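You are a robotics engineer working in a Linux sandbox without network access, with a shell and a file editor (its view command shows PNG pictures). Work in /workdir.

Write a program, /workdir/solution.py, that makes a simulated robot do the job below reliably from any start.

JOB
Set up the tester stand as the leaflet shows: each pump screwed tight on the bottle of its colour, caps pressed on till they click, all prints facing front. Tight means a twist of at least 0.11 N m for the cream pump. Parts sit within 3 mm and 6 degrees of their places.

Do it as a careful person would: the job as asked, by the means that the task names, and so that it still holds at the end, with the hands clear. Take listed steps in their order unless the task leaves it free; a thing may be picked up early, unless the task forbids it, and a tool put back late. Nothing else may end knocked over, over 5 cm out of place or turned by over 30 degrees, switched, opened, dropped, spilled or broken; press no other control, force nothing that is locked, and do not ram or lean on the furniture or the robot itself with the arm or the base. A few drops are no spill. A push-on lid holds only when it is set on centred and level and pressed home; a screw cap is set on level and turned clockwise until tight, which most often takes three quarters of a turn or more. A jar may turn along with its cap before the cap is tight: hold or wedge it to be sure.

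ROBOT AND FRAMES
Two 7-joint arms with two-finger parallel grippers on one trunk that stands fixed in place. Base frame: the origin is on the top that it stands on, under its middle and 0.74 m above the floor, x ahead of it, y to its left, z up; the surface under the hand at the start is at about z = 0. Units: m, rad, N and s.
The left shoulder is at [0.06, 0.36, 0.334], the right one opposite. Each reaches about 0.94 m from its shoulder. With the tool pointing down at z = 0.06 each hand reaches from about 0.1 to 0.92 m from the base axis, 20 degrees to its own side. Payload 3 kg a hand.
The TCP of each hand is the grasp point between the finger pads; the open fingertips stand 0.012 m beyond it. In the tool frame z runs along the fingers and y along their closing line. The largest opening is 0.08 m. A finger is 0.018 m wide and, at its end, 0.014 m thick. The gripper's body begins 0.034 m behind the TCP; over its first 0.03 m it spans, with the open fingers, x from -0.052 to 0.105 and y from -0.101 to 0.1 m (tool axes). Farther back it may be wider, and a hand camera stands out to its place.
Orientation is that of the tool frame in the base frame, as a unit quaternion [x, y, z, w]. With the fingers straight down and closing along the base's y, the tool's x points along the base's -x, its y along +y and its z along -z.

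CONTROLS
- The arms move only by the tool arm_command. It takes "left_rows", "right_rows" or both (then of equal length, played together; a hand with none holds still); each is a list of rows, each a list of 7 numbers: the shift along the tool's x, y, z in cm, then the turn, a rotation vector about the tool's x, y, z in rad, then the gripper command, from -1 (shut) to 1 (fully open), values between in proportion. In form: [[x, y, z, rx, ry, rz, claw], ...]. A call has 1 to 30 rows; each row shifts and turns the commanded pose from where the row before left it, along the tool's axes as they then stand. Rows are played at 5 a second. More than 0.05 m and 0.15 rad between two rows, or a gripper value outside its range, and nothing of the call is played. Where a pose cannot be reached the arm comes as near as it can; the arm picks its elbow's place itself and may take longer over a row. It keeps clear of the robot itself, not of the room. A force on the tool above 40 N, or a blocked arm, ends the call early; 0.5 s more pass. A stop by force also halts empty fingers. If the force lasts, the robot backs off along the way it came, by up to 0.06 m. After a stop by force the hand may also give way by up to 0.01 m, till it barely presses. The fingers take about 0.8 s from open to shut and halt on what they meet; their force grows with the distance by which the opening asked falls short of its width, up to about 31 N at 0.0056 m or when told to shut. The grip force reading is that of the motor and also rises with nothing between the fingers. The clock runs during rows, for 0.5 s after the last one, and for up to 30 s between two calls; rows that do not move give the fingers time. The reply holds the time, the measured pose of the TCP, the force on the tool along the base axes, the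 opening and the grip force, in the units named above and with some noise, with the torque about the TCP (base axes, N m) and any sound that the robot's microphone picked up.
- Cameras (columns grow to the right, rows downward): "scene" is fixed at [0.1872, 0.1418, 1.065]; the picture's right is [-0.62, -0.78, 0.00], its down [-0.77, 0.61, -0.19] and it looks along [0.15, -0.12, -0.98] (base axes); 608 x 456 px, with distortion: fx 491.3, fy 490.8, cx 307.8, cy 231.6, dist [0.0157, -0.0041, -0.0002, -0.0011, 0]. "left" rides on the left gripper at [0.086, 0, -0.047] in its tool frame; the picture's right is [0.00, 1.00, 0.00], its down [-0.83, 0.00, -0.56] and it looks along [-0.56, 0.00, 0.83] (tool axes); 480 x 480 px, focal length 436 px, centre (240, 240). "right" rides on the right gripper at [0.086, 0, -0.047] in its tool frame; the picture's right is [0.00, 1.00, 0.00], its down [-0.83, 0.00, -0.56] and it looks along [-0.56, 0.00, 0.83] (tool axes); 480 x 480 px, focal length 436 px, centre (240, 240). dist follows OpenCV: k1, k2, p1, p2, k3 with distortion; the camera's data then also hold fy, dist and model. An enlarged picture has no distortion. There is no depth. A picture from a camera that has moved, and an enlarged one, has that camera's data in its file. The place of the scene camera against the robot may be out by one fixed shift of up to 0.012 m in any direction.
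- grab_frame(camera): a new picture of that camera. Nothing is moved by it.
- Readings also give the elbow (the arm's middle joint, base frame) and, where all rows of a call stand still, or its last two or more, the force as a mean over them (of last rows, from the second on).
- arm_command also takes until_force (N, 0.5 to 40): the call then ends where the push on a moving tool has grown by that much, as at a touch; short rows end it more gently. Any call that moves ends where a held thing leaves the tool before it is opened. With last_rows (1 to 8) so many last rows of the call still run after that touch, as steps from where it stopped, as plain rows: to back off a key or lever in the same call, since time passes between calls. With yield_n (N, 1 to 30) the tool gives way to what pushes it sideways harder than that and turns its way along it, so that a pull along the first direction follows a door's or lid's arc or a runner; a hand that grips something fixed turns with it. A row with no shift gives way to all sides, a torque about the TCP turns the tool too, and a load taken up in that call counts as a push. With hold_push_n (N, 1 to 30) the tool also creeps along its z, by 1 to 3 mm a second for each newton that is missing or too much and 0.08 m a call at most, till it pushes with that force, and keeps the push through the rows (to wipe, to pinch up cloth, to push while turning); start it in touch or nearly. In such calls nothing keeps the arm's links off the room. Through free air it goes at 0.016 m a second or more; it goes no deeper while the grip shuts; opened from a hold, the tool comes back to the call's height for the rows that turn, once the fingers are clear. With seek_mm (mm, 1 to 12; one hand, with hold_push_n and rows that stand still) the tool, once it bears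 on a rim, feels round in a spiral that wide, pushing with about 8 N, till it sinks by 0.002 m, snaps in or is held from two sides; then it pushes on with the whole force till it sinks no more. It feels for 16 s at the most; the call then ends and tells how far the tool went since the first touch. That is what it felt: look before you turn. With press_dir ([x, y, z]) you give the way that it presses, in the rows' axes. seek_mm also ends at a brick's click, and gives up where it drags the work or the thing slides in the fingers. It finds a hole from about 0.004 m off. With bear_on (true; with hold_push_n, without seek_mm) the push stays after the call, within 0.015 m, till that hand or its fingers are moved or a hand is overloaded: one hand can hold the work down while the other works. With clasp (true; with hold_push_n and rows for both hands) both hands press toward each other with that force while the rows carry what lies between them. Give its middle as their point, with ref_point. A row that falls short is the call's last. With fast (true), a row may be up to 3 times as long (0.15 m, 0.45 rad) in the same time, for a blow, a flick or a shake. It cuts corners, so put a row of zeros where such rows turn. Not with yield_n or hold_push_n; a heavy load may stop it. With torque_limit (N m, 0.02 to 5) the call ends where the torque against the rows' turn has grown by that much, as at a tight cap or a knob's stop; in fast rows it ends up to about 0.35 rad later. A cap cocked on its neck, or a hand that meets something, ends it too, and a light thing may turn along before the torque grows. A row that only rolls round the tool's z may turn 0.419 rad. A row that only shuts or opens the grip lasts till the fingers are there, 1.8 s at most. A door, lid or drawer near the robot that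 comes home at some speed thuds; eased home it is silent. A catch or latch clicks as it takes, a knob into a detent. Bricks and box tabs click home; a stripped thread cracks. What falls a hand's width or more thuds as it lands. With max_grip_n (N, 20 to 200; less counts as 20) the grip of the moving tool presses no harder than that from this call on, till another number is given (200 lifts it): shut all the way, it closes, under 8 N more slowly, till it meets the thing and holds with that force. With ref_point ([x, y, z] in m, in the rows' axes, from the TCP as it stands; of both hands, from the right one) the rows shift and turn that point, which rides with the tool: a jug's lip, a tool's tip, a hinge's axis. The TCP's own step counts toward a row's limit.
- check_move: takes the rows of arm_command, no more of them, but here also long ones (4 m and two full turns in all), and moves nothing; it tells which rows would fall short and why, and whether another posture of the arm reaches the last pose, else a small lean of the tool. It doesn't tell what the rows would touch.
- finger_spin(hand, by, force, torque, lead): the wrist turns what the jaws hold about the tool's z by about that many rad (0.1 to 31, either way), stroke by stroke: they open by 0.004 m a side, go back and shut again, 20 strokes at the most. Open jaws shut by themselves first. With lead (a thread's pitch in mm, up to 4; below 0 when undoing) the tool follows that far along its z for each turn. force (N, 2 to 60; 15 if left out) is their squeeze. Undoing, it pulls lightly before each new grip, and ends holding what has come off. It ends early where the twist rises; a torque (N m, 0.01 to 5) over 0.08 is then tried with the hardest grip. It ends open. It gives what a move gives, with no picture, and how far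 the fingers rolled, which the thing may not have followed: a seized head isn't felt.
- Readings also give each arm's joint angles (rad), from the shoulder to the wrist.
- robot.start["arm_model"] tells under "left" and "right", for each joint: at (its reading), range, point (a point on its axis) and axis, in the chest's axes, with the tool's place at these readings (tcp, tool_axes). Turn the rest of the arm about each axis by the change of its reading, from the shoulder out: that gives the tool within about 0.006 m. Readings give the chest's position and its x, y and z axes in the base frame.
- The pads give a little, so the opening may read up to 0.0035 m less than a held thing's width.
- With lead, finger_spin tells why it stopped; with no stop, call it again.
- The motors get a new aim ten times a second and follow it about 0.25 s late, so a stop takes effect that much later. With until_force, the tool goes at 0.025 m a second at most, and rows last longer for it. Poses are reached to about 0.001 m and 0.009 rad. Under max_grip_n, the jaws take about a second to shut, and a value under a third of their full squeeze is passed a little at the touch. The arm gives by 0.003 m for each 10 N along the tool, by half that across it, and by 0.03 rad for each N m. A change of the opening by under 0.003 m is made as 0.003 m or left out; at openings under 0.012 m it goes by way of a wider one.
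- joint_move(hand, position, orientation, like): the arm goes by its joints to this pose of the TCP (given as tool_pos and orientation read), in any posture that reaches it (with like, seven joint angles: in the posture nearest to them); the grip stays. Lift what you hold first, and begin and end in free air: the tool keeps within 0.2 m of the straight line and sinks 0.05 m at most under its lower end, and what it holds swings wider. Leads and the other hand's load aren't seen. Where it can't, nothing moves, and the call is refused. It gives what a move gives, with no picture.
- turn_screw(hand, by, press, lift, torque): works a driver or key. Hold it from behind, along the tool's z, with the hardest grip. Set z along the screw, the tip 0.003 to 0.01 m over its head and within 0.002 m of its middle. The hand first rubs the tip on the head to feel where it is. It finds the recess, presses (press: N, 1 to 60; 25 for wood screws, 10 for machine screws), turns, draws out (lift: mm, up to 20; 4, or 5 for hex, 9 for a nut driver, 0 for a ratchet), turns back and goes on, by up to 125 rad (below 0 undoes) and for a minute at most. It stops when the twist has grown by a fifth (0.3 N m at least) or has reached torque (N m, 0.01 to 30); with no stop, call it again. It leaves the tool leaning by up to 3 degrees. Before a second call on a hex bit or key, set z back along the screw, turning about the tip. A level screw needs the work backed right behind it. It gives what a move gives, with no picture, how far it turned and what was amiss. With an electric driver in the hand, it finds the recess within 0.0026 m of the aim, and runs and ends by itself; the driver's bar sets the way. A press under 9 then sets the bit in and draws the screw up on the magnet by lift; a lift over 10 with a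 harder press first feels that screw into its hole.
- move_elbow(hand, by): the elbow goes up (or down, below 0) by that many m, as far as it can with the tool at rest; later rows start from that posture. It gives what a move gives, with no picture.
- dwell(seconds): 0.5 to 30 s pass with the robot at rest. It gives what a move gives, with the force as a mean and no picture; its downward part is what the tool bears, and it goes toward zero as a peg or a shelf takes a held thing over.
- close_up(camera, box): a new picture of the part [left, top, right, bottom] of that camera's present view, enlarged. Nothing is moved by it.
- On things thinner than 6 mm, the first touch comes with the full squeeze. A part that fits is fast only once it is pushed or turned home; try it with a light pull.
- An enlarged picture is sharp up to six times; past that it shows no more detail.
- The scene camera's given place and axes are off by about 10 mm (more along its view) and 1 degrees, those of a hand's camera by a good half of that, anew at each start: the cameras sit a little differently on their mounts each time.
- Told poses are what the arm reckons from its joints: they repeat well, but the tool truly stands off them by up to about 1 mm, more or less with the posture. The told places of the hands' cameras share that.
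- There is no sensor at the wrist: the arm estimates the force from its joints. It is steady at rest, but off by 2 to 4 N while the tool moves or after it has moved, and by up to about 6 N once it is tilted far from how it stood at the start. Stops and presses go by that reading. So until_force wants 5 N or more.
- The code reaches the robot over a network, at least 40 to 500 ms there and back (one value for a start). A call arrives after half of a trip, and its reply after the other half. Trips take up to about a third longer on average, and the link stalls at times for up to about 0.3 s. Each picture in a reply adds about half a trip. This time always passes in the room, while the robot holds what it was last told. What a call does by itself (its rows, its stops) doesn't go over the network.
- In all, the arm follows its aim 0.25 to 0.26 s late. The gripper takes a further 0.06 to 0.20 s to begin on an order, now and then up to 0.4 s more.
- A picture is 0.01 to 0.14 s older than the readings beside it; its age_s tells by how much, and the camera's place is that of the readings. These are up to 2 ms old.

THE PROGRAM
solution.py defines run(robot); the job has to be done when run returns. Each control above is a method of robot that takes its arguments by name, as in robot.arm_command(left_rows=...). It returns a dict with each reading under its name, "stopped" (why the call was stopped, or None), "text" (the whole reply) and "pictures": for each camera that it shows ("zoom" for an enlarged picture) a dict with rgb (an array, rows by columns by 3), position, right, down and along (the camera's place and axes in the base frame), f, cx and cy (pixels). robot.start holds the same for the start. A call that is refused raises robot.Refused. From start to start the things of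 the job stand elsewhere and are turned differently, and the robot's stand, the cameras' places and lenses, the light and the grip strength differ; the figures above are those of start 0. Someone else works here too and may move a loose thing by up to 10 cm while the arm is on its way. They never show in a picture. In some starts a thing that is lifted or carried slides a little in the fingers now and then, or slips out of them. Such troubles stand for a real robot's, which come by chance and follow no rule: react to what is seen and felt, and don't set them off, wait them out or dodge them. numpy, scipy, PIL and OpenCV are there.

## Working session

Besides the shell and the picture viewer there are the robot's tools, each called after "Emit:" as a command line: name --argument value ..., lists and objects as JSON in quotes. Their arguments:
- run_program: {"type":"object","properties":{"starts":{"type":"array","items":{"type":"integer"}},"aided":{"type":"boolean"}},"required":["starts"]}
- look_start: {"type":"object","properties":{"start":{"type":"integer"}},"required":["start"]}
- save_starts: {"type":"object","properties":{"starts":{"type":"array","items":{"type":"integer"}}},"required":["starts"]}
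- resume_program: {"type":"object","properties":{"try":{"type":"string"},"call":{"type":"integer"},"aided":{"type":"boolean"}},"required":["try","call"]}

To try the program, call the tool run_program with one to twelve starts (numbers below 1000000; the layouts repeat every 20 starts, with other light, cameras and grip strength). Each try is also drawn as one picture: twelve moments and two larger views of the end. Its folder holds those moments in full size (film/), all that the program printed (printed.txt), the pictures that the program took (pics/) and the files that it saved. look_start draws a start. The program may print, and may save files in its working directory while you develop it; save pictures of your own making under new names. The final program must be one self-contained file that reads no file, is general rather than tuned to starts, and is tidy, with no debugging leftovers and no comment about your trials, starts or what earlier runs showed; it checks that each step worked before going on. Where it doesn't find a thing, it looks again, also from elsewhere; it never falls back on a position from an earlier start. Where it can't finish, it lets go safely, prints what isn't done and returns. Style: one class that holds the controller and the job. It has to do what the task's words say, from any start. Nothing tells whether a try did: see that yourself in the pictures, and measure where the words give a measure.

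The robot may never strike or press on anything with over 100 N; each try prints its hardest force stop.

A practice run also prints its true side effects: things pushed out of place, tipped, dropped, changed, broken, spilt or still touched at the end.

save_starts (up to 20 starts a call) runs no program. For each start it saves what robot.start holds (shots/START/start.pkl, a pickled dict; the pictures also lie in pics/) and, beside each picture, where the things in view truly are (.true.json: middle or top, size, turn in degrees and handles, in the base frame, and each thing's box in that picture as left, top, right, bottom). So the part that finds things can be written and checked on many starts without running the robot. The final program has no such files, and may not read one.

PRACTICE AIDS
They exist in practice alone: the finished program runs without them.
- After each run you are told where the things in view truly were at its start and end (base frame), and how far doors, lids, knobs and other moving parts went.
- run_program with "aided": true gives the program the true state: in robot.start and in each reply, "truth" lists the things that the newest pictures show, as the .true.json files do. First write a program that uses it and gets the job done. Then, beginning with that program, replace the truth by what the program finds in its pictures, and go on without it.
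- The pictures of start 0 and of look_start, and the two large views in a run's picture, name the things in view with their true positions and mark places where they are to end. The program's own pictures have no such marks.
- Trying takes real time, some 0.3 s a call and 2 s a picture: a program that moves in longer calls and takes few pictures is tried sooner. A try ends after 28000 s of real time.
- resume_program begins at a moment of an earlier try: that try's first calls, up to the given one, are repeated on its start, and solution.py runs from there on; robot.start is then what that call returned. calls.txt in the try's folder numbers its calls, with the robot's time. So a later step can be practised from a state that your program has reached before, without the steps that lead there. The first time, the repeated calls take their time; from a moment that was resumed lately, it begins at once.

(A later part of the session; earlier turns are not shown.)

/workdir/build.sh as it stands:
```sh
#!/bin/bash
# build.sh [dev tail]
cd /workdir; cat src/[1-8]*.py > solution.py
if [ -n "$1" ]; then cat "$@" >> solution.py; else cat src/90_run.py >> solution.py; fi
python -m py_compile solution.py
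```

```bash
cd /workdir && ./build.sh && cat src/10_head.py src/90_run.py
```

```text
"""Sets up the hand-cream tester stand in the order of its leaflet.

Every part is found in the hand cameras by fitting a model of its shape, and is
measured again in the fingers before it is set in. Poses are 4 x 4 matrices in
the base frame. A part's own frame has its origin under its middle, z up and
its print toward -y; the stand's frame has y toward the wall.
"""
from contextlib import contextmanager, suppress
from functools import cache, partial
from itertools import product
from types import SimpleNamespace as Record

import cv2
import numpy as np
from scipy.ndimage import gaussian_filter1d
from scipy.spatial.distance import cdist
from scipy.spatial.transform import Rotation

HANDS = ("left", "right")
COLOURS = ("green", "pink", "orange")  # from the left, as the leaflet shows them
MM = 0.001
DEGREE = np.pi / 180
X, Y, UP = np.eye(3)


def frame(place=(0, 0, 0), turn=(0, 0, 0)):
    """A pose from a place and a rotation vector."""
    pose = np.eye(4)
    pose[:3, :3] = Rotation.from_rotvec(turn).as_matrix()
    pose[:3, 3] = place
    return pose


def shift(x=0.0, y=0.0, z=0.0):
    return frame((x, y, z))


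def spin(x=0.0, y=0.0, z=0.0):
    return frame(turn=(x, y, z))


def inverse(pose):
    return np.linalg.inv(pose)


def apply(pose, points):
    return points @ np.swapaxes(pose[..., :3, :3], -1, -2) + pose[..., None, :3, 3]


def turn_of(pose):
    return Rotation.from_matrix(pose[..., :3, :3]).as_rotvec()


def yaw_of(pose):
    return np.arctan2(pose[1, 0], pose[0, 0])


def tilt_of(pose):
    return np.arccos(np.clip(pose[2, 2], -1, 1))


def upright(pose):
    return pose[2, 2] > 0.8


def length(vectors):
    return np.linalg.norm(vectors, axis=-1)


def unit(vectors):
    return vectors / (length(vectors)[..., None] + 1e-12)


def ramp(value, low, high):
    return np.clip((value - low) / (high - low), 0, 1)


def grid(xs, ys, zs, radius=0.0):
    """Balls (x, y, z, radius) on a grid; mm in, m out."""
    return np.array([(*point, radius) for point in product(xs, ys, zs)], float) * MM


def box(half_x, half_y, low, high, x=0.0, y=0.0):
    """The two far corners of a box; mm in, m out."""
    return np.array([(x - half_x, y - half_y, low), (x + half_x, y + half_y, high)]) * MM


def rounded(corners, radius):
    """Points whose hull is the box with its edges rounded by radius (mm)."""
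    ways = unit(np.array([w for w in product((0, 0.5, 1), repeat=3) if max(w) == 1]))
    middle, half = corners.mean(0), (corners[1] - corners[0]) / 2 - radius * MM
    return np.concatenate([middle + np.array(sign) * (half + ways * radius * MM)
                           for sign in product((-1, 1), repeat=3)])


def circle(radius, z, count=32):
    angle = np.linspace(0, 2 * np.pi, count, endpoint=False)
    return np.stack([radius * np.cos(angle), radius * np.sin(angle), np.full(count, z)], 1) * MM


def drum(radius, low, high, bevel=0.0):
    """Points whose hull is an upright cylinder with a bevelled top (mm)."""
    return np.concatenate([circle(radius, low), circle(radius, high - bevel),
                           circle(radius - bevel, high)])


def rim(corners):
    """The top edge of a box, as a loop of points."""
    (x0, y0, _), (x1, y1, z) = corners
    return np.array([(x0, y0, z), (x1, y0, z), (x1, y1, z), (x0, y1, z)])


def strokes(loop, facing, step=5, closed=True):
    """Rows of (point, direction, facing) along a line of points; step in mm."""
    rows = []
    for start, end in zip(loop, np.roll(loop, -1, 0) if closed else loop[1:]):
        count = max(1, int(length(end - start) / (step * MM)))
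        parts = (np.arange(count) + 1) / (count + 1)
        rows += [(start + (end - start) * part, unit(end - start), facing) for part in parts]
    return np.array(rows)


def shape(hulls, boxes, lines=(), rests=(UP,), turns=1, shades=(), patches=None, twins=()):
    """A part's model: convex pieces for its outline, boxes for clearance and hiding, lines that
    show on it, the sides it can have up, how many yaws to try, boxes for what stands on it, the
    pieces that show its colour, if not all do, and the axes of half turns that leave it alike."""
    points = np.concatenate(patches or hulls or boxes)
    extent, centre = np.ptp(points, axis=0), np.mean(boxes[0], 0)
    return Record(hulls=hulls, boxes=np.array(boxes), rests=rests, turns=turns,
                  shades=np.reshape(shades, (-1, 2, 3)), patches=patches or hulls,
                  round=turns == 1 and bool(hulls),
                  lines=np.concatenate(lines) if lines else np.zeros((0, 3, 3)),
                  corners=np.array([corner for part in boxes for corner in product(*part.T)]),
                  twins=[np.eye(4)] + [frame(centre, np.pi * axis) @ shift(*-centre) for axis in twins],
                  middle=points.min(0) + extent / 2, size=length(extent), area=np.prod(np.sort(extent)[1:]))


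def resting(model, up):
    """The pose in which a part has one side up, with its middle over the table's origin."""
    pose = frame(turn=Rotation.align_vectors([UP], [up])[0].as_rotvec())
    x, y, _ = apply(pose, model.middle[None])[0]
    return shift(-x, -y, -apply(pose, model.corners)[:, 2].min()) @ pose


def stand_shape():
    wells = [(x, 0, 24.5, 18.5, 27.6, 21.6, 36) for x in (-85, 0, 85)]
    wells += [(0, -54, 62, 12, 64.6, 14.6, 20), (0, 60, 102, 3.8, 106.6, 8.4, 34)]
    plate = box(135, 75, 0, 12)
    hulls, boxes, lines = [rounded(plate, 2)], [plate, box(158, 12, 0, 8)], []
    for x, y, in_x, in_y, out_x, out_y, top in wells:
        outer = box(out_x, out_y, 12, top, x, y)
        hulls.append(rounded(outer, 0))
        lines += [strokes(rim(outer), UP), strokes(rim(box(in_x, in_y, 12, top, x, y)), UP)]
        for side in (-1, 1):
            boxes.append(box((out_x - in_x) / 2, out_y, 0, top, x + side * (out_x + in_x) / 2, y))
            boxes.append(box(out_x, (out_y - in_y) / 2, 0, top, x, y + side * (out_y + in_y) / 2))
    return shape(hulls, boxes, lines, turns=9)


def about(axis, angles):
    """Rotation matrices about one axis."""
    angles, cross = np.asarray(angles, float)[..., None, None], np.cross(np.eye(3), axis)
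    return np.eye(3) + np.sin(angles) * cross + (1 - np.cos(angles)) * (cross @ cross)


def turned(rotations, vectors):
    return np.einsum("...ij,...j->...i", rotations, vectors)


def undone(rotations):
    return np.swapaxes(rotations, -1, -2)


def angle_about(axis, source, target):
    """The turn about an axis that takes source toward target."""
    return np.arctan2(np.cross(source, target) @ axis,
                      (source * target).sum(-1) - (source @ axis) * (target @ axis))


def two_angles(outer, inner, source, target, sign):
    """The turns about two square axes that take source to target, and whether they exist."""
    first, second = target @ outer, source @ inner
    rest = (source * source).sum(-1) - first ** 2 - second ** 2
    between = (first[..., None] * outer + second[..., None] * inner
               + (sign * np.sqrt(np.maximum(rest, 0)))[..., None] * np.cross(outer, inner))
    return angle_about(outer, between, target), angle_about(inner, source, between), rest >= 0


def pointing(yaw, pitch=0.0):
    """The tool pointing down, its camera toward yaw + 180 degrees; a pitch above 0
    swings the fingers away from the camera's side."""
    return spin(z=yaw) @ spin(y=np.pi - pitch)


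def tip_depth(lean):
    """How far a fingertip's lowest edge lies under the TCP when the hand leans."""
    return 0.012 * np.cos(lean) + 0.009 * np.sin(lean)


def touching(yaw, pitch):
    """The tool pose that puts the lowest edge of the shut fingers on the origin."""
    return pointing(yaw, pitch) @ shift(-0.007 * np.sign(pitch), 0, -tip_depth(0))


ROOM = [box(303, 115, 119, 142, y=318),  # the leaflet's shelf, two walls and a shelving unit
        box(1500, 50, 0, 1500, y=470), box(50, 1500, 0, 1500, x=-1130), box(200, 800, 0, 1500, -940, -1330)]
RACK = [box(90, 35, 0, 8), box(84, 22, 66, 74), box(4, 22, 8, 66, -80), box(4, 22, 8, 66, 80)]
REST = [box(110, 30, 0, 8), box(106.6, 8.4, 8, 32)]
PUMP = [drum(14, 0, 16, 0.5), drum(10, 16, 24, 1), drum(7.4, 24, 40, 1.3)]
SHAPES = {
    "stand": stand_shape(),
    "room": shape([], ROOM),
    "leaflet": shape([], [box(258, 6, 0, 315)]),
    "rest": shape([rounded(part, 0.5) for part in REST], REST, turns=9, shades=[box(100, 2, 32, 188)]),
    "rack": shape([rounded(part, 1) for part in RACK], RACK, turns=9, shades=[box(69, 14, 74, 114)]),
    "bottle": shape([rounded(box(21.9, 15.9, -0.3, 82.2), 5.2), np.vstack([drum(9.8, 82, 92), circle(9, 95)])],
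                    [box(22, 16, 0, 82), box(10, 10, 82, 95)],
                    [strokes(circle(7.5, 95, 24), UP)], (UP, Y, X), 7, twins=[UP]),
    "pump": shape(PUMP + [drum(1.9, -60.5, 0), np.vstack([drum(4, -10, 0), circle(1.9, -16)])],
                  [box(14, 14, 0, 16), box(10, 10, 16, 24), box(7.5, 7.5, 24, 40), box(2, 2, -60, 0)],
                  rests=(X, unit(X - 0.29 * UP)), patches=PUMP),
    "cap": shape([drum(13.5, 0, 29, 1.3)], [box(13.5, 13.5, 0, 29)], rests=(UP, X), twins=[Y],
                 patches=[np.vstack([drum(13.5, 0, 5), drum(13.5, 24, 29, 1.3)])]),
    "block": shape([rounded(box(60, 10, 0, 26), 1)], [box(60, 10, 0, 26)], rests=(UP, Y, X), turns=11,
                   twins=[UP, Y, X]),
    "card": shape([rounded(box(100, 2, 0, 180), 0)], [box(100, 2, 0, 180)], rests=(), turns=2, twins=[UP]),
}
HOLDERS = {"pump": ("rack", [shift(x, 0, 0.074) for x in (-0.055, 0, 0.055)]),
           "card": ("rest", [shift(z=0.008)])}
# What tells a part from its twins: points on its print or its opening, and the way they face.
MARKS = {"bottle": (grid(range(-14, 15, 4), [-16], range(34, 70, 4))[:, :3], -Y),
         "cap": (np.vstack([circle(11.8, 0), circle(6, 0)]), -UP),
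         "block": (grid(range(-46, 47), [-10], (7, 8.5, 10, 14, 15.5, 17))[:, :3], -Y),
         "card": (grid(range(-90, 91, 10), [-2], range(124, 176, 10))[:, :3], -Y)}
LOOSE = (0.03, 0.03, 1e-6, 1e-6, 1e-6, 0.5)  # how far a fit may shift and turn a standing thing
ASKEW = (0.01, 0.01, 0.008, 0.15, 0.15, 0.15)
NEAR = (0.005, 0.005, 1e-6, 1e-6, 1e-6, 0.1)
LEVEL = (0.002, 0.002, 1e-6, 1e-6, 1e-6, 1e-6)
LEANING = (0.001, 0.0003, 1e-6, 0.02, 1e-6, 0.002)
EDGE_ERROR = 0.0003  # how far glints may move all edges of a thing in or out
MOUNT_ERROR, ARM_ERROR = np.repeat([0.007, 0.007], 3), np.repeat([0.0005, 0.001], 3)

# The hand without its fingers, as balls in the tool frame.
HAND = np.concatenate([
    grid((-9, 9), range(-95, 96, 10), [-43], 9), grid((-9, 9), range(-92, 93, 13), [-60], 12),
    grid([0], range(-80, 81, 20), [-88], 25), grid([-38], (-5, 5), (-57, -70), 16),
    grid([60], [0], [-85], 20), grid([0], [0], (-135, -175), 50),
    grid([0], (-78, 72), [-135], 28), grid([92], [0], [-64], 32)])
POLE = np.concatenate([
    grid((-90, -55, -20, 15, 47), [0], [105], 37), grid([0], [0], (20, 55), 57),
    np.linspace((-0.008, 0, 0.1, 0.04), (-0.19, 0, 1.0, 0.04), 18)])
LEVERS = np.array([0.6, 0.6, 0.4, 0.5, 0.25, 0.3, 0.15])  # how far each joint moves the arm, m per rad
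CAMERA_PLACE, CAMERA_PITCH = np.array([0.086, 0, -0.047]), 34 * DEGREE
OPEN, ROUND_COLLAR = 0.08, 0.044  # openings of the fingers


def handling(grips, pitches, clear, hover, spare, rests_at=0, aim=0, ahead=0):
    """How a kind of part is handled (mm, degrees): its grips as (x, height, yaw), how the hand
    may lean, how far it must be lifted, the height over its seat at which it is last measured,
    how far each finger opens there, how far over its seat it first comes to rest, how far down
    it is felt for that, and how far beyond the TCP leaning fingers cross its axis."""
    return Record(grips=grips, pitches=pitches, clear=clear * MM, hover=hover * MM, spare=spare * MM,
                  rests_at=rests_at * MM, aim=aim * MM, ahead=ahead * MM)


HANDLING = {
    "bottle": handling([(0, 72, yaw) for yaw in (0, 90, 180, 270)], (0, 15, 30, 45, 60), 55, 30, 5),
    "pump": handling([(0, 14.5, 0)], (0, 15, 20, 25, 35, 45), 90, 80, 7, rests_at=8, aim=6, ahead=9),
    "cap": handling([(0, 20, 0)], (0, 15, 22, 30, 45, 53), 50, 30, 17, rests_at=1.8, aim=1.4),
    "block": handling([(x, 26, yaw) for x in (-42.5, 42.5, 0) for yaw in (0, 180)], (0, 15, 30, 45), 75, 14, 3),
    "card": handling([(x, 170, yaw) for x in (0, -30, 30, -55, 55, -80, 80) for yaw in (0, 180)],
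                     (0, 15), 55, 30, 1.7, aim=-8),
}
HIGH, TALLEST = 0.135, 0.19  # heights that clear all on the table but the card, and the card too
IN_HAND = (0.004, 0.001, 0.004, 0.004, 0.08, 0.004)  # how a held part may slide, in the tool's axes
# The finished bottles leave the hand no room over the price slot, so the block goes in
# leaning on its front edge and tips back when it is let go.
BLOCK_LEAN = shift(y=-0.0082) @ spin(x=20 * DEGREE) @ shift(y=0.01)
PITCH_OF_THREAD, TWIST, STROKE = 3.0, 0.18, 2.3  # mm, N m, rad
TRIES = 8


def run(robot):
    undone = TesterStandJob(robot).work()
    print(f"Not done: {'; '.join(undone)}." if undone else "The tester stand is set up.")
```

```bash
cd /workdir && cat src/40_job.py
```

```text
    # Finding a thing again

    def middle(self, thing):
        return apply(thing.pose, thing.shape.middle[None])[0]

    def gone(self, thing, views):
        """Whether the pictures show a thing's place without it; if it is there, its pose is refined."""
        return self.support(thing, views, thing.pose)[1] > 15 and not self.confirm(thing, views)

    def search(self, thing, views=()):
        """Finds a thing that has moved, and whatever moved with it: near its last place, or anywhere."""
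        self.lose(thing)
        views, self.floor = list(views), TALLEST if thing.kind == "card" else HIGH - 0.015
        try:
            for leans in () if thing.last_seen is None else ((0, 15), (30, 40), (45, 55)):
                views += self.look_at(thing.last_seen, 0.38, leans=leans)
                if leans[0]:
                    for other in self.things.values():
                        if other.colour and not other.stage and other.pose is not None and self.gone(other, views):
                            self.lose(other)
                    self.take_stock(views)
                    if not self.missing():
                        return
            self.survey()
        finally:
            self.floor = 0.0
        if thing.pose is None:
            raise Setback(f"the {thing.name} was not found")

    def inspect(self, thing):
        """Looks at a thing's faces till it is clear which of them bears its mark."""
        if thing.pose is None:
            self.search(thing)
        for sides in ((0, 180), (0, -30, 30), (150, 180, 210), (-45, 45), (135, 225)):
            if self.certainty(thing) > 0.8:
                return
            points, normal = MARKS[thing.kind]
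            x, y, z = thing.pose[:3, :3] @ normal
            angles = ({"leans": (0, 20)} if abs(z) > 0.7 else
                      {"leans": (50, 35), "headings": np.arctan2(-y, -x) + np.array(sides) * DEGREE})
            views = self.look_at(apply(thing.pose, points).mean(0), 0.2 + thing.shape.size / 2, thing=thing, **angles)
            if self.gone(thing, views):
                self.search(thing, views)
            else:
                self.read_mark(thing, views)

    # Choosing grasps

    @staticmethod
    def grip_width(thing, grasp):
        return np.ptp(thing.shape.boxes[0], axis=0)[abs(grasp[:3, 1]).argmax()]

    @staticmethod
    def across(thing):
        """The level axis of a fallen part along which the fingers can close on it."""
        extent = np.ptp(thing.shape.boxes[0], axis=0)
        return next(axis for axis in (Y, X, UP) if abs(thing.pose[2, :3] @ axis) < 0.72 and extent @ axis < 0.05)

    def grasps(self, thing, goal):
        """Sets of tool poses in a part's frame, with their lean, that take it as it lies and
        can set it down with the side goal up."""
        kind = HANDLING[thing.kind]
        if upright(thing.pose):
            for lean in kind.pitches:
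                higher = tip_depth(lean * DEGREE) - tip_depth(0)
                yield lean, [shift(x * MM - kind.ahead * np.sin(pitch * DEGREE), 0, height * MM + higher)
                             @ pointing(yaw * DEGREE, pitch * DEGREE)
                             for (x, height, yaw), pitch in product(kind.grips, {lean, -lean})]
            return
        across, up, (low, high) = self.across(thing), thing.pose[2, :3], thing.shape.boxes[0]
        up = unit(up - across * (up @ across))
        swing = angle_about(across, up, goal)
        if abs(goal @ across) > 0.5 or abs(swing) > 2.2:
            return
        for lean in (45, 35, 55, 25) if abs(swing) > 0.8 else (0, 20, -20, 35, -35, 50, -50):
            back = about(across, np.copysign(1, swing) * lean * DEGREE) @ up
            point = (low + high) / 2
            for side in {tuple(np.round(up)), tuple(np.round(goal))}:
                half = np.abs(side) @ (high - low) / 2
                lowest = tip_depth(np.arccos(np.clip(back @ side, 0, 1))) + 0.0025 - kind.rests_at * (side[2] > 0)
                point = point + np.multiply(side, max(half - tip_depth(0), lowest - half))
            yield abs(lean), [frame(point, turn_of(np.column_stack([np.cross(back, line), line, -back])))
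                              for line in (across, -across)]

    def access(self, arm, thing, pose, grasp, spare, skip=(), skews=(0,), slanted=False):
        """The best way for an arm to bring a grasp down on a thing in this pose, with the
        fingers so much wider than it; None if there is none. It comes straight down, or
        slanted along the fingers. With skews, closing the fingers may turn the thing."""
        kind, other = HANDLING[thing.kind], self.other(arm)
        opening = self.grip_width(thing, grasp) + 2 * spare if len(skews) == 1 else OPEN
        hand, loaded = self.hand_balls(opening), self.hand_balls(opening, thing, grasp)
        spins = thing.shape.round and abs(pose[2, 2]) > 0.98
        pivot, ways = shift(0 if spins else grasp[0, 3]), []
        bottom = apply(pose, thing.shape.corners)[:, 2].min()
        for tier, top in enumerate((max(HIGH - bottom, kind.clear + 0.03), HIGH + 0.035 - bottom, kind.clear)):
            for yaw, slant in product(range(0, 360, 10) if spins else skews, {False, slanted}):
                turn = pivot @ spin(z=yaw * DEGREE) @ inverse(pivot)
                tool = pose @ turn @ grasp
                rise = tool[:3, 2] / min(tool[2, 2], -0.5) if slant else UP
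                line = np.array([shift(*rise * z) @ tool for z in np.linspace(top, 0, 17)])
                gap, zone = self.hand_gaps(line, hand, [thing, *skip])
                if gap < 0.001 or zone < -0.015 or self.hand_gaps(line[-1:], HAND)[0] < 0.001:
                    continue
                if slanted and self.room_gaps(apply(line, loaded[len(hand):, :3]), loaded[len(hand):, 3],
                                              [thing]).min() < -0.002:
                    continue
                found = self.best_posture(arm, line[::4], loaded, [thing],
                                          None if other.load else self.parking(other))
                if found:
                    cost = (found[0] + 250 * max(0.012 - min(gap, zone), 0) + 3 * (zone < 0)
                            + tier / 2 + slant + abs(yaw) / 15 * (not spins))
                    ways.append(Record(cost=cost, posture=found[1], spot=pose, turn=turn, rise=rise, top=top,
                                       opening=opening))
            if ways:
                return min(ways, key=lambda way: way.cost)
        return None

    def way_in(self, thing, seat, base, arm, grasp):
        return self.access(arm, thing, seat, grasp, HANDLING[thing.kind].spare, [] if base is self.stand else [base])

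    def plan(self, thing, onward, goal=UP, skews=(0,)):
        """The arm, the grasp and the way down to a thing, or None. onward gives the way to its
        next place for an arm and a grasp; there it will have the side goal up."""
        plans, held_by = [], []
        if thing.kind in HOLDERS and upright(thing.pose):
            held_by = [self.things[HOLDERS[thing.kind][0]]]
        for lean, grasps in self.grasps(thing, goal):
            for arm, grasp in product(self.arms.values(), grasps):
                take = (self.access(arm, thing, thing.pose, grasp, 0.011, held_by, skews, not held_by)
                        or self.access(arm, thing, thing.pose, grasp, 0.004, held_by, skews, not held_by))
                give = take and onward(arm, grasp)
                if give:
                    cost = take.cost + give.cost + abs(grasp[0, 3]) / 0.04 + 0.6 * (arm is not self.active)
                    plans.append((cost + lean / 12 * upright(thing.pose), arm, grasp, take))
            if plans and min(plan[0] for plan in plans) < 5 + lean / 8:
                break
        return min(plans, key=lambda plan: plan[0])[1:] if plans else None

    # Taking and setting down

    def take(self, thing, arm, grasp, way):
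        """Picks a thing up, after looking at it from above and from close by."""
        self.take_turn(arm, way.posture)
        self.set_fingers(arm, way.opening)
        views = []
        near = apply(thing.pose, thing.shape.corners)[:, 2].max() - (thing.pose @ grasp)[2, 3] + 0.025
        for height in (way.top, min(near, way.top)):
            if views:
                self.glide(arm, shift(*way.rise * height) @ thing.pose @ way.turn @ grasp)
            views.append(self.snapshot(arm.hand))
            if self.gone(thing, views[-1:]) or self.gone(thing, views):
                self.lose(thing)
                raise Setback(f"the {thing.name} is no longer where it was seen")
        self.settle(arm, shift(*way.rise * height) @ thing.pose @ way.turn @ grasp)
        arm.origin, way.spot, self.clicked = way, thing.pose, False
        self.grip(arm, thing, thing.pose @ way.turn, grasp)
        self.lift(arm, way)

    def grip(self, arm, thing, pose, grasp):
        """Goes down round a thing and closes the fingers on it."""
        if self.glide(arm, pose @ grasp, 0.005, touch=7):
            self.lose(thing)
            arm.shunned.append(arm.origin.posture)
            raise Setback(f"the fingers met something on their way to the {thing.name}")
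        self.settle(arm, pose @ grasp)
        for _ in range(2):
            self.set_fingers(arm, 0.0)
            if -0.0037 < self.width(arm) - self.grip_width(thing, grasp) < 0.002:
                break
        else:
            self.lose(thing)
            raise Setback(f"the fingers did not close on the {thing.name}")
        off = inverse(self.tool(arm)) @ pose @ grasp
        arm.load, arm.grasp = thing, grasp @ shift(-off[0, 3], 0, -off[2, 3])
        arm.held_width, arm.firm_grasp = self.width(arm), arm.grasp

    def lift(self, arm, way):
        """Lifts the held part, a little aside if something hangs close over it."""
        start = self.tool(arm)
        load = self.carried_by(arm)[len(self.hand_balls(OPEN)):]
        line = np.array([shift(*way.rise * z) @ start for z in np.linspace(0.03, way.top, 12)])
        asides = [np.eye(4)] + [shift(*point) for point in circle(5, 0, 12)]
        spared = [thing for thing in self.things.values() if thing.kind != "room"]
        gaps = [self.room_gaps(apply(aside @ line, load[:, :3]), load[:, 3], spared, within=0.002).min()
                for aside in asides]
        aside = asides[np.argmax(gaps)]
        if self.glide(arm, aside @ line[0], 0.005, touch=15):
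            thing, arm.load = arm.load, None
            self.lose(thing)
            raise Setback(f"the {thing.name} is stuck")
        self.glide(arm, aside @ line[-1])

    def side_view(self, arm):
        """A list with the other hand's picture of the held part; empty if it cannot see it."""
        other, thing = self.other(arm), arm.load
        if self.active is other:
            return [self.snapshot(other.hand)]
        angles = np.array((0, 20, -20, 40, -40) if thing.kind == "card" else (35, -35, 55, -55)) * DEGREE
        across = np.arctan2(*self.tool(arm)[1::-1, 1])
        return self.look_at(thing.pose[:3, 3], 0.22 + thing.shape.size / 2, [other], leans=(65, 50), thing=thing,
                            headings=across + np.append(angles, angles + np.pi))

    def measure_slide(self, arm, views):
        """Finds how the held part lies in the fingers; a small slide is likelier than a large one."""
        thing, tool, fits = arm.load, self.tool(arm), []
        reaches = (-0.003, -0.002, 0, 0) if thing.kind == "card" else (0.005, 0.003, -0.002, -0.001, 0, 0)
        for aside, down, turn in product((0, -0.005, 0.005), (0, 0.005), np.array((0, -0.008, 0.008)) / thing.shape.size):
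            pose = shift(z=-down) @ tool @ frame(aside * X, turn * Y) @ inverse(arm.firm_grasp)
            pose = self.fit(thing, views, pose, IN_HAND, reaches, tool)
            slide = inverse(tool) @ pose @ arm.firm_grasp
            merit = np.mean([self.merit(thing, [view], pose) for view in views])
            fits.append((merit - length(slide[:3, 3]) / 0.07 - length(turn_of(slide)) / 2, pose))
        score, pose = max(fits, key=lambda fit: fit[0])
        if score < 0.25:
            raise Setback(f"the {thing.name} cannot be made out in the fingers")
        arm.grasp = arm.firm_grasp = inverse(pose) @ tool

    def measure_load(self, arm, base):
        """Measures the held part, and tells where this arm's camera sees the thing under it.
        That camera shows a slide but hardly its extent, and the card only edge-on: then the
        other hand looks from the side."""
        thing, tool, views = arm.load, self.tool(arm), [self.snapshot(arm.hand)]
        seen, firm = self.refit(base, views), tool @ inverse(arm.firm_grasp)
        pose = self.fit(thing, views, firm, LEVEL, (0.004, 0.002, -0.002, -0.0015, -0.001, 0, 0))
        slide = (pose - firm)[:3, 3] @ tool[:3, :3]
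        if (thing.kind != "card" and length(slide * [1, 0.5, 1]) < 0.0016
                and self.snugness(thing, views, pose, 0.0005) > 0.5):
            arm.grasp = inverse(pose) @ tool
        else:
            for view in self.side_view(arm):
                view.error = inverse(self.eye(view)) @ seen @ inverse(self.refit(base, [view])) @ self.eye(view)
                views.append(view)
            self.measure_slide(arm, views)
        thing.pose = self.tool(arm) @ inverse(arm.grasp)
        return seen

    def hover(self, arm, seat, base):
        """Brings the held part down to just over its seat, measuring on the way. Gives the
        way taken and the seat as this arm has to aim at it."""
        thing = arm.load
        for _ in range(4):
            way, planned = self.way_in(thing, seat, base, arm, arm.grasp), arm.grasp
            if not way:
                raise NoWay(f"the {thing.name} cannot be set in as it lies in the fingers")
            self.take_turn(arm, way.posture)
            target = seat @ way.turn
            for height in (way.top, HANDLING[thing.kind].hover):
                self.glide(arm, shift(z=height) @ target @ arm.grasp, 0.012)
                seen = self.measure_load(arm, base) @ inverse(base.pose) @ seat
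                target = shift(*(seen - seat)[:3, 3]) @ seat @ way.turn
                slide = inverse(planned) @ arm.grasp
                if length(slide[:3, 3]) > 0.004 or length(turn_of(slide)) > 0.05:
                    self.rise(arm, way.top - height)
                    break
            else:
                self.settle(arm, shift(z=height) @ target @ arm.grasp, inverse(arm.grasp)[:3, 3])
                return way, target
        raise Setback(f"the {thing.name} keeps sliding in the fingers")

    def set_in(self, arm, seat, base):
        """Lowers the held part till it rests in its seat; it feels its way if it meets a rim."""
        thing, rests_at = arm.load, HANDLING[arm.load.kind].rests_at
        way, target = self.hover(arm, seat, base)
        self.glide(arm, shift(z=HANDLING[thing.kind].aim) @ target @ arm.grasp, 0.002, touch=8)
        if thing.pose[2, 3] - seat[2, 3] - rests_at > 0.002:
            self.play(arm, [np.zeros(6)] * 3, hold_push_n=8, seek_mm=4, press_dir=(-self.tool(arm)[2, :3]).tolist())
        short = thing.pose[2, 3] - seat[2, 3] - rests_at
        if short > 0.0025:
            raise Setback(f"the {thing.name} stopped {short / MM:.0f} mm short of its seat")
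        return way

    def let_go(self, arm, way):
        """Opens the fingers and rises; gives pictures of the part from close by and from above."""
        arm.load, views = None, []
        self.set_fingers(arm, way.opening)
        self.play(arm, [np.zeros(6)] * 2)
        for height in (0.04, way.top - 0.04):
            self.glide(arm, shift(*way.rise * height) @ self.tool(arm))
            views.append(self.snapshot(arm.hand))
        return views

    def set_down(self, arm, way):
        """Sets the held part on a spot, where it has to be looked for afresh."""
        thing, tool = arm.load, way.spot @ way.turn @ arm.grasp
        self.take_turn(arm, way.posture)
        self.glide(arm, shift(*way.rise * (0.02 if thing.kind not in HOLDERS else way.top)) @ tool)
        self.glide(arm, shift(z=-0.002) @ tool, 0.003, touch=6)
        self.let_go(arm, way)
        self.lose(thing)

    # Moving a part that cannot go straight to its seat

    @contextmanager
    def imagining(self, poses):
        """Lets the planner see things, given by name, in other poses."""
        before = {name: self.things[name].pose for name in poses}
        try:
            for name, pose in poses.items():
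                self.things[name].pose = pose
            yield
        finally:
            for name, pose in before.items():
                self.things[name].pose = pose

    def free_room(self, thing, poses):
        """How far a thing in each of these poses is from other things, the robot's bases and
        the ends of the table."""
        room = self.room_gaps(apply(poses, thing.shape.corners), 0.0, [thing], within=0.1).min(1)
        places = apply(poses, thing.shape.middle[None])[:, 0] * [1, 1, 0]
        for base, radius in ((0, 0.14), *((arm.base, 0.17) for arm in self.arms.values())):
            room = np.minimum(room, (length(places - base) - radius) * 0.7)
        x, y, _ = apply(inverse(self.stand.pose), places).T
        return np.minimum.reduce([room, 0.66 - abs(x), y + 0.38, 0.22 - y])

    def free_spots(self, thing, rest):
        """Frames on the table before the stand with room for a thing that lies so, the roomiest first."""
        yaws = (0,) if thing.shape.round and abs(rest[2, 2]) > 0.98 else range(0, 360, 45)
        spots = self.stand.pose @ np.array([frame((x, y, 0), yaw * DEGREE * UP) for x, y, yaw in product(
            np.arange(-0.55, 0.56, 0.05), np.arange(-0.33, 0.13, 0.05), yaws)])
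        room = self.free_room(thing, spots @ rest)
        order = np.argsort(0.03 * length(spots[:, :3, 3] - self.stand.pose[:3, 3]) - room)
        return spots[order[room[order] > 0.012]]

    def quarter_turns(self, thing):
        """The sides of a fallen part to turn upward next. A cap may be let go short of that, and tip."""
        if upright(thing.pose):
            return []
        up = np.round(thing.pose[2, :3])
        side = np.cross(self.across(thing), up)
        sides = [UP] if abs(side[2]) > 0.5 else [side, -side]
        if thing.kind == "cap":
            sides += [unit(side + 0.36 * up) for side in sides]
        return [] if thing.kind == "pump" else sides

    def plan_move(self, thing, goal, onward, later):
        """A plan to set a thing down with the side goal up, on a spot from which it can go on
        once the things in later stand as given there; with the way down to that spot."""
        rest = resting(thing.shape, goal)
        spots = self.free_spots(thing, rest)

        @cache
        def leads_on(index):
            with self.imagining({**later, thing.name: spots[index] @ resting(thing.shape, np.round(goal))}):
                return bool(any(self.plan(thing, lambda *_: Record(cost=0), side) for side in self.quarter_turns(thing))
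                            or self.plan(thing, onward))

        def way_down(arm, grasp):
            best = None
            for index in np.flatnonzero(length(spots[:, :3, 3] - arm.base) < 0.7)[:100]:
                way = self.access(arm, thing, spots[index] @ rest, grasp, 0.008)
                if way and (not best or way.cost < best.cost - 1) and leads_on(index):
                    best = way
                if best and best.cost < 4:
                    break
            return best

        skews = (0, -30, 30, -50, 50) if thing.kind == "block" and goal @ thing.pose[2, :3] > 0.8 else (0,)
        plan = self.plan(thing, way_down, goal, skews)
        return plan and (*plan, way_down(*plan[:2]))

    def drag_ways(self, thing):
        """Level shifts that take a thing past all others to more room, the best first."""
        low, high = thing.shape.boxes[0]
        body = apply(thing.pose, (low + high) / 2 + 0.42 * (high - low) * np.array(
            list(product(np.linspace(-1, 1, 5), repeat=3))))
        body = body[self.room_gaps(body, 0.0, [thing]) > 0] + 0.002 * UP
        ways = np.concatenate([circle(far, 0, 24) for far in (40, 80, 130, 190, 260)])
        gains = self.free_room(thing, np.array([shift(*way) for way in ways]) @ thing.pose)
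        gains -= self.free_room(thing, thing.pose[None])
        return [ways[index] for index in np.argsort(0.15 * length(ways) - gains) if gains[index] > 0.005
                and self.room_gaps(body + np.linspace(0, ways[index], 60)[:, None], 0.0, [thing]).min() > 0]

    def plan_drag(self, thing):
        """The arm, its posture and the tool's poses to drag a thing by its top: over it, on it,
        at the way's end and over that. None if there is no such way."""
        low, high = thing.shape.boxes[0]
        half, hand, starts = (high - low) / 2, self.hand_balls(0.0), []
        along = np.where(half == half.max(), half - 0.014, 0)
        for part, yaw, pitch in product((0, 1, -1), range(0, 360, 15), range(-60, 61, 15)):
            top = apply(thing.pose, (low + half + part * along)[None])[0]
            top[2] += (half / (abs(thing.pose[2, :3]) + 1e-9)).min()
            touch = shift(*top) @ touching(yaw * DEGREE, pitch * DEGREE)
            for rise in (UP, touch[:3, 2] / touch[2, 2]):
                over = shift(*rise * max(HIGH - top[2], 0.04)) @ touch
                gap = min(self.hand_gaps(np.linspace(over, touch, 9), hand, [thing]))
                if gap > 0.002:
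                    starts.append((abs(pitch) / 15 + abs(part) + 300 * max(0.012 - gap, 0), over, touch))
                    break
        for way in self.drag_ways(thing)[:30]:
            plans = []
            for cost, over, touch in sorted(starts, key=lambda start: start[0]):
                poses = [over, touch, shift(*way) @ touch, shift(*way + (over - touch)[2, 3] * UP) @ touch]
                if len(plans) < 6 and min(self.hand_gaps(np.linspace(poses[1:3], poses[2:], 12).reshape(-1, 4, 4),
                                                         hand, [thing])) > 0.002:
                    line = np.linspace(poses[:-1], poses[1:], 3, endpoint=False, axis=1).reshape(-1, 4, 4)
                    for arm in self.arms.values():
                        found = self.best_posture(arm, line, hand, [thing], self.parking(self.other(arm)))
                        plans += [(found[0] + cost, arm, found[1], poses)] if found else []
            if plans:
                return min(plans, key=lambda plan: plan[0])[1:]
        return None

    def drag(self, thing, arm, posture, poses):
        """Presses lightly on a thing with shut fingers and draws it along."""
        over, touch, end, away = poses
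        self.take_turn(arm, posture)
        self.set_fingers(arm, 0.0)
        self.glide(arm, shift(*unit((over - touch)[:3, 3]) * 0.02) @ touch)
        self.glide(arm, shift(z=0.008) @ touch, 0.005, touch=6)
        if self.glide(arm, shift(z=-0.008) @ touch, 0.002, touch=6):
            arm.above, thing.pose = None, end @ inverse(touch) @ thing.pose
            end[2, 3] = self.tool(arm)[2, 3]
            self.play(arm, self.steps_to(arm, end, 0.006), hold_push_n=6, press_dir=(-touch[2, :3]).tolist())
            self.rise(arm, away[2, 3] - self.tool(arm)[2, 3])
        else:
            self.glide(arm, over)
        self.lose(thing)

    def relocate(self, thing, onward, later):
        """Turns a thing toward upright, or else carries or drags it to a better spot."""
        if thing.kind in HOLDERS and upright(thing.pose):
            raise NoWay(f"no arm can take the {thing.name} to its place")
        same = UP if upright(thing.pose) else unit(thing.pose[2, :3])
        for goal in (*self.quarter_turns(thing), same):
            plan = self.plan_move(thing, goal, onward, later)
            if plan:
                arm, grasp, way, way_down = plan
                self.take(thing, arm, grasp, way)
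                return self.set_down(arm, way_down)
        plan = self.plan_drag(thing)
        if not plan:
            raise NoWay(f"no arm can move the {thing.name}")
        return self.drag(thing, *plan)

    def fetch(self, thing, onward):
        """Picks a thing up so that it can go to its seat; gives the arm that holds it."""
        for _ in range(5):
            self.inspect(thing)
            plan = self.certainty(thing) > 0.2 and self.plan(thing, onward)
            if plan:
                self.take(thing, *plan)
                return plan[0]
            self.relocate(thing, onward, {})
        raise Setback(f"the {thing.name} does not come to lie as it is needed")
```

```bash
cd /workdir && cat src/50_steps.py
```

```text
    # The steps of the leaflet

    @staticmethod
    def first_rest(thing):
        """Where a part comes to rest in its seat, before it is screwed or pressed home."""
        return thing.seat @ shift(z=HANDLING[thing.kind].rests_at)

    @staticmethod
    def in_place(thing, pose, tilt=1.8):
        if thing.seat is None or pose is None:
            return False
        off = inverse(thing.seat) @ pose
        return (length(off[:2, 3]) < 0.004 and -0.003 < off[2, 3] < HANDLING[thing.kind].rests_at + 0.003
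                and tilt_of(off) < tilt * DEGREE and (thing.shape.round or abs(yaw_of(off)) < 5 * DEGREE))

    def check_seat(self, thing, views, seat):
        """Sees that a part that was let go stands upright where it should."""
        thing.pose = seat
        if thing.kind == "card":
            seen = self.refit(self.stand, views) @ inverse(self.stand.pose)
            pose = self.refined(thing, views, seen @ seat)
        else:
            seen, pose = np.eye(4), self.refit(thing, views, (0.002, 0.002, 1e-6, 1e-6, 1e-6, 0.03))
        thing.pose = inverse(seen) @ pose
        coloured = thing.kind == "pump" or self.credit(thing, views, pose) > 0.2  # a pump has its bottle's colour
        if self.snugness(thing, views, pose, EDGE_ERROR) < 0.62 or not coloured:
            self.lose(thing)
        if not self.in_place(thing, thing.pose):
            thing.stage = 0
            raise Setback(f"the {thing.name} does not sit in its place")
        thing.pose = seat

    def straighten(self, card):
        """Rights a card that leans in its slot, by shutting the fingers on its top."""
        with self.imagining({card.name: card.seat}):
            plan = self.plan(card, lambda *_: Record(cost=0))
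        if not plan:
            raise NoWay("no hand can right the card")
        arm, grasp, way = plan
        self.take_turn(arm, way.posture)
        self.set_fingers(arm, way.opening)
        seen = self.refit(self.stand, [self.snapshot(arm.hand)]) @ inverse(self.stand.pose)
        arm.origin, way.opening = way, self.grip_width(card, grasp) + 2 * HANDLING["card"].spare
        self.glide(arm, shift(*way.rise * 0.035) @ seen @ card.seat @ grasp)
        self.grip(arm, card, seen @ card.seat, grasp)
        self.check_seat(card, self.let_go(arm, way), card.seat)

    def install(self, thing, base, entry=np.eye(4)):
        """Brings a part to its seat on a base, which it enters in the pose entry."""
        arm = next((arm for arm in self.arms.values() if arm.load is thing), None)
        if not arm:
            self.inspect(thing)
            if self.in_place(thing, thing.pose):
                return
            if thing.kind == "card" and self.in_place(thing, thing.pose, tilt=5):
                self.straighten(thing)
                return
            arm = self.fetch(thing, partial(self.way_in, thing, thing.seat @ entry, base))
        views = self.let_go(arm, self.set_in(arm, thing.seat @ entry, base))
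        self.check_seat(thing, views, self.first_rest(thing))

    def plan_press(self, cap):
        """The arm, the tool's pose and the way that put the shut fingers' lowest edge on a cap."""
        for lean in (0, 15, 30, 45):
            plans = []
            for arm, pitch in product(self.arms.values(), {lean, -lean}):
                touch = shift(z=cap.shape.boxes[0, 1, 2]) @ touching(0, pitch * DEGREE)
                way = self.access(arm, cap, cap.pose, touch, -self.grip_width(cap, touch) / 2)
                if way:
                    plans.append((way.cost + 1.5 * (arm is not self.active), arm, cap.pose @ way.turn @ touch, way))
            if plans:
                return min(plans, key=lambda plan: plan[0])[1:]
        raise NoWay("no hand can press the cap")

    def press_home(self, cap):
        """Presses a cap down with shut fingers, a little at a time, till it clicks."""
        if not self.clicked:
            arm, touch, way = self.plan_press(cap)
            self.take_turn(arm, way.posture)
            self.set_fingers(arm, 0.0)
            self.glide(arm, shift(z=0.015) @ touch)
            self.settle(arm, shift(z=0.015) @ touch)
            self.glide(arm, shift(z=0.002) @ touch, 0.005, touch=8)
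            for _ in range(22):
                if self.clicked or self.readings[f"{arm.hand}_contact_force"][2] > 35:
                    break
                self.play(arm, [np.append(-0.001 * touch[2, :3], np.zeros(3))])
            self.glide(arm, shift(z=way.top) @ touch)
        if not self.clicked:
            self.lose(cap)
            raise Setback("a cap did not click")
        cap.pose = cap.seat

    def plan_strokes(self, pump):
        """The arm, its posture over a pump, and the arc through which the hand can turn there."""
        grip, step = pump.seat @ shift(z=HANDLING["pump"].grips[0][1] * MM), 10 * DEGREE
        bottle, hand = self.things[f"{pump.colour} bottle"], self.hand_balls(ROUND_COLLAR)
        poses = np.array([shift(*grip[:3, 3]) @ pointing(-index * step) for index in range(36)])
        heights = np.array([shift(z=z) for z in (0, 0.03, 0.06)])
        gaps = np.array([min(self.hand_gaps(heights @ pose, hand, [pump, bottle])) for pose in poses])
        plans = []
        for arm, first in product(self.arms.values(), range(0, 36, 2)):
            free = np.cumprod(np.roll(gaps, -first) > 0.004).sum()
            arc, sense = min(STROKE, (free - 2) * step), -np.sign(arm.base[1])

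            def lack(postures):
                end = postures[:, 6] + sense * arc
                return 20 * np.maximum(np.maximum(arm.limits[6, 0] - end, end - arm.limits[6, 1]) + 0.45, 0)

            line = [shift(z=z) @ poses[first] for z in (0.08, 0.04, 0)]
            found = arc > 0.3 and self.best_posture(arm, line, hand, [], self.parking(self.other(arm)), lack)
            if found:
                plans.append((found[0] + 8 / arc + 0.6 * (arm is not self.active), arm, found[1], line[-1], arc))
        if not plans:
            raise NoWay(f"no hand can turn the {pump.name}")
        return min(plans, key=lambda plan: plan[0])[1:]

    def tighten(self, pump):
        """Screws a pump down stroke by stroke, till the twist rises."""
        arm, posture, lowest, arc = self.plan_strokes(pump)
        self.take_turn(arm, posture)
        self.set_fingers(arm, ROUND_COLLAR)
        lowest[:2, 3] = self.refit(pump, [self.snapshot(arm.hand)])[:2, 3]
        above, lead = pump.pose[2, 3] - pump.seat[2, 3], PITCH_OF_THREAD * MM / (2 * np.pi)
        if self.glide(arm, shift(z=above) @ lowest, 0.005, touch=7):
            self.lose(pump)
            raise Setback(f"the fingers met something on their way to the {pump.name}")
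        for _ in range(int(24 / arc)):
            self.settle(arm, shift(z=max(above, arc * lead)) @ lowest)
            reply = self.call("finger_spin", hand=arm.hand, by=arc, force=20, torque=TWIST, lead=PITCH_OF_THREAD)
            above = max(above - reply["fingers rolled"] * lead, 0)
            pump.pose = pump.seat @ shift(z=above)
            tight = "torque" in (reply["stopped"] or "")
            self.set_fingers(arm, ROUND_COLLAR)
            if tight:
                break
            back = turn_of(inverse(self.tool(arm)) @ lowest)[2]
            self.play(arm, [np.array([0, 0, 0, 0, 0, back / 7])] * 7)
        self.check_seat(pump, self.let_go(arm, Record(opening=ROUND_COLLAR, top=0.08, rise=UP)), pump.seat)
        if not tight:
            raise Setback(f"the {pump.name} does not come tight")

    def prepare(self, stand):
        """Finds the stand, calibrates the hands' cameras on it and surveys the table."""
        self.find_stand()
        arms = sorted(self.arms.values(), key=lambda arm: -length(arm.base - stand.pose[:3, 3]))
        self.survey([view for arm in arms for view in self.calibrate(arm)])
        self.floor = 0.0

    def free_block(self, stand):
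        """Moves the price block now if the filled stand would leave no way to fetch it."""
        block = self.things["block"]
        onward = partial(self.way_in, block, block.seat @ BLOCK_LEAN, stand)
        later = {name: thing.seat for name, thing in self.things.items() if thing.kind in ("bottle", "pump", "cap")}
        for _ in range(4):
            self.inspect(block)
            with self.imagining(later):
                if self.certainty(block) > 0.2 and upright(block.pose) and self.plan(block, onward):
                    return
            try:
                self.relocate(block, onward, later)
            except NoWay:
                return

    def review(self):
        """Looks at the finished stand from the front; names the parts that do not look right."""
        views = self.look_at(self.stand.pose[:3, 3] + 0.08 * UP, 0.4, leans=(55, 45), thing=self.stand,
                             headings=yaw_of(self.stand.pose) + np.array((90, 70, 110, 50, 130)) * DEGREE)
        return [f"the {thing.name} as the leaflet shows it" for thing in self.things.values() for view in views
                if thing.kind in MARKS and (self.snugness(thing, views, thing.seat, MM) < 0.4
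                                            or self.mark_shows(thing, view, thing.seat) < -0.35)]

    def steps(self):
        """The leaflet's steps: what each achieves, for which thing, the stage that the thing
        has then reached, and how."""
        things = self.things

        def step(aim, name, stage, action, *details):
            return Record(aim=aim, thing=things[name], stage=stage, tries=0,
                          action=partial(action, things[name], *details))

        steps = [step("a survey of the table", "stand", 1, self.prepare),
                 step("a clear way to the price block", "stand", 2, self.free_block)]
        steps += [step(f"the {colour} bottle in its socket", f"{colour} bottle", 1, self.install, self.stand)
                  for colour in COLOURS]
        for colour in COLOURS:
            pump = f"{colour} pump"
            steps += [step(f"the {pump} on its bottle", pump, 1, self.install, things[f"{colour} bottle"]),
                      step(f"the {pump} screwed tight", pump, 2, self.tighten)]
        for number, colour in enumerate(COLOURS, 1):
            steps += [step(f"a cap on the {colour} pump", f"cap {number}", 1, self.install, things[f"{colour} pump"]),
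                      step(f"the {colour} pump's cap pressed home", f"cap {number}", 2, self.press_home)]
        return steps + [step("the price block in its slot", "block", 1, self.install, self.stand, BLOCK_LEAN),
                        step("the card in its slot", "card", 1, self.install, self.stand)]

    # Keeping going

    def back_out(self):
        """Takes each hand back up the way it came; an empty one opens a little first."""
        for arm in self.arms.values():
            if arm.above is not None and length((arm.above - self.tool(arm))[:3, 3]) > 0.01:
                if not arm.load:
                    self.set_fingers(arm, max(arm.opening, self.width(arm) + 0.008))
                self.glide(arm, arm.above, 0.012)

    def put_back(self, keep=None):
        """Returns what the hands hold to where it was taken, but for the thing to keep."""
        for arm in self.arms.values():
            if arm.load and arm.load is not keep:
                self.set_down(arm, arm.origin)

    def attempt(self, step):
        """Tries a step once. A part that has failed to go in is taken afresh every other time."""
        step.tries += 1
        try:
            self.put_back(step.thing if step.tries % 2 == 0 else None)
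            step.action()
            step.thing.stage = step.stage
        except (Setback, self.robot.Refused) as setback:
            print(f"Setback: {setback}.")
            with suppress(Setback, self.robot.Refused):
                self.back_out()

    def withdraw(self):
        """Frees the hands and takes them away from the work."""
        with suppress(Setback, self.robot.Refused):
            self.put_back()
        for arm in self.arms.values():
            with suppress(Setback, self.robot.Refused):
                if arm.load:
                    self.glide(arm, shift(z=-self.tool(arm)[2, 3]) @ self.tool(arm), 0.005, touch=6)
                    self.let_go(arm, Record(opening=self.width(arm) + 0.016, top=HIGH, rise=UP))
                if self.stand.stage:
                    self.travel(arm, self.parking(arm))

    def work(self):
        """Does the job, and tells what is left undone."""
        steps = self.steps()
        while (undone := [step for step in steps if step.thing.stage < step.stage]) and undone[0].tries < TRIES:
            self.attempt(undone[0])
        faults = [step.aim for step in undone]
        with suppress(Setback, self.robot.Refused):
            faults = faults or self.review()
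        self.withdraw()
        return faults
```

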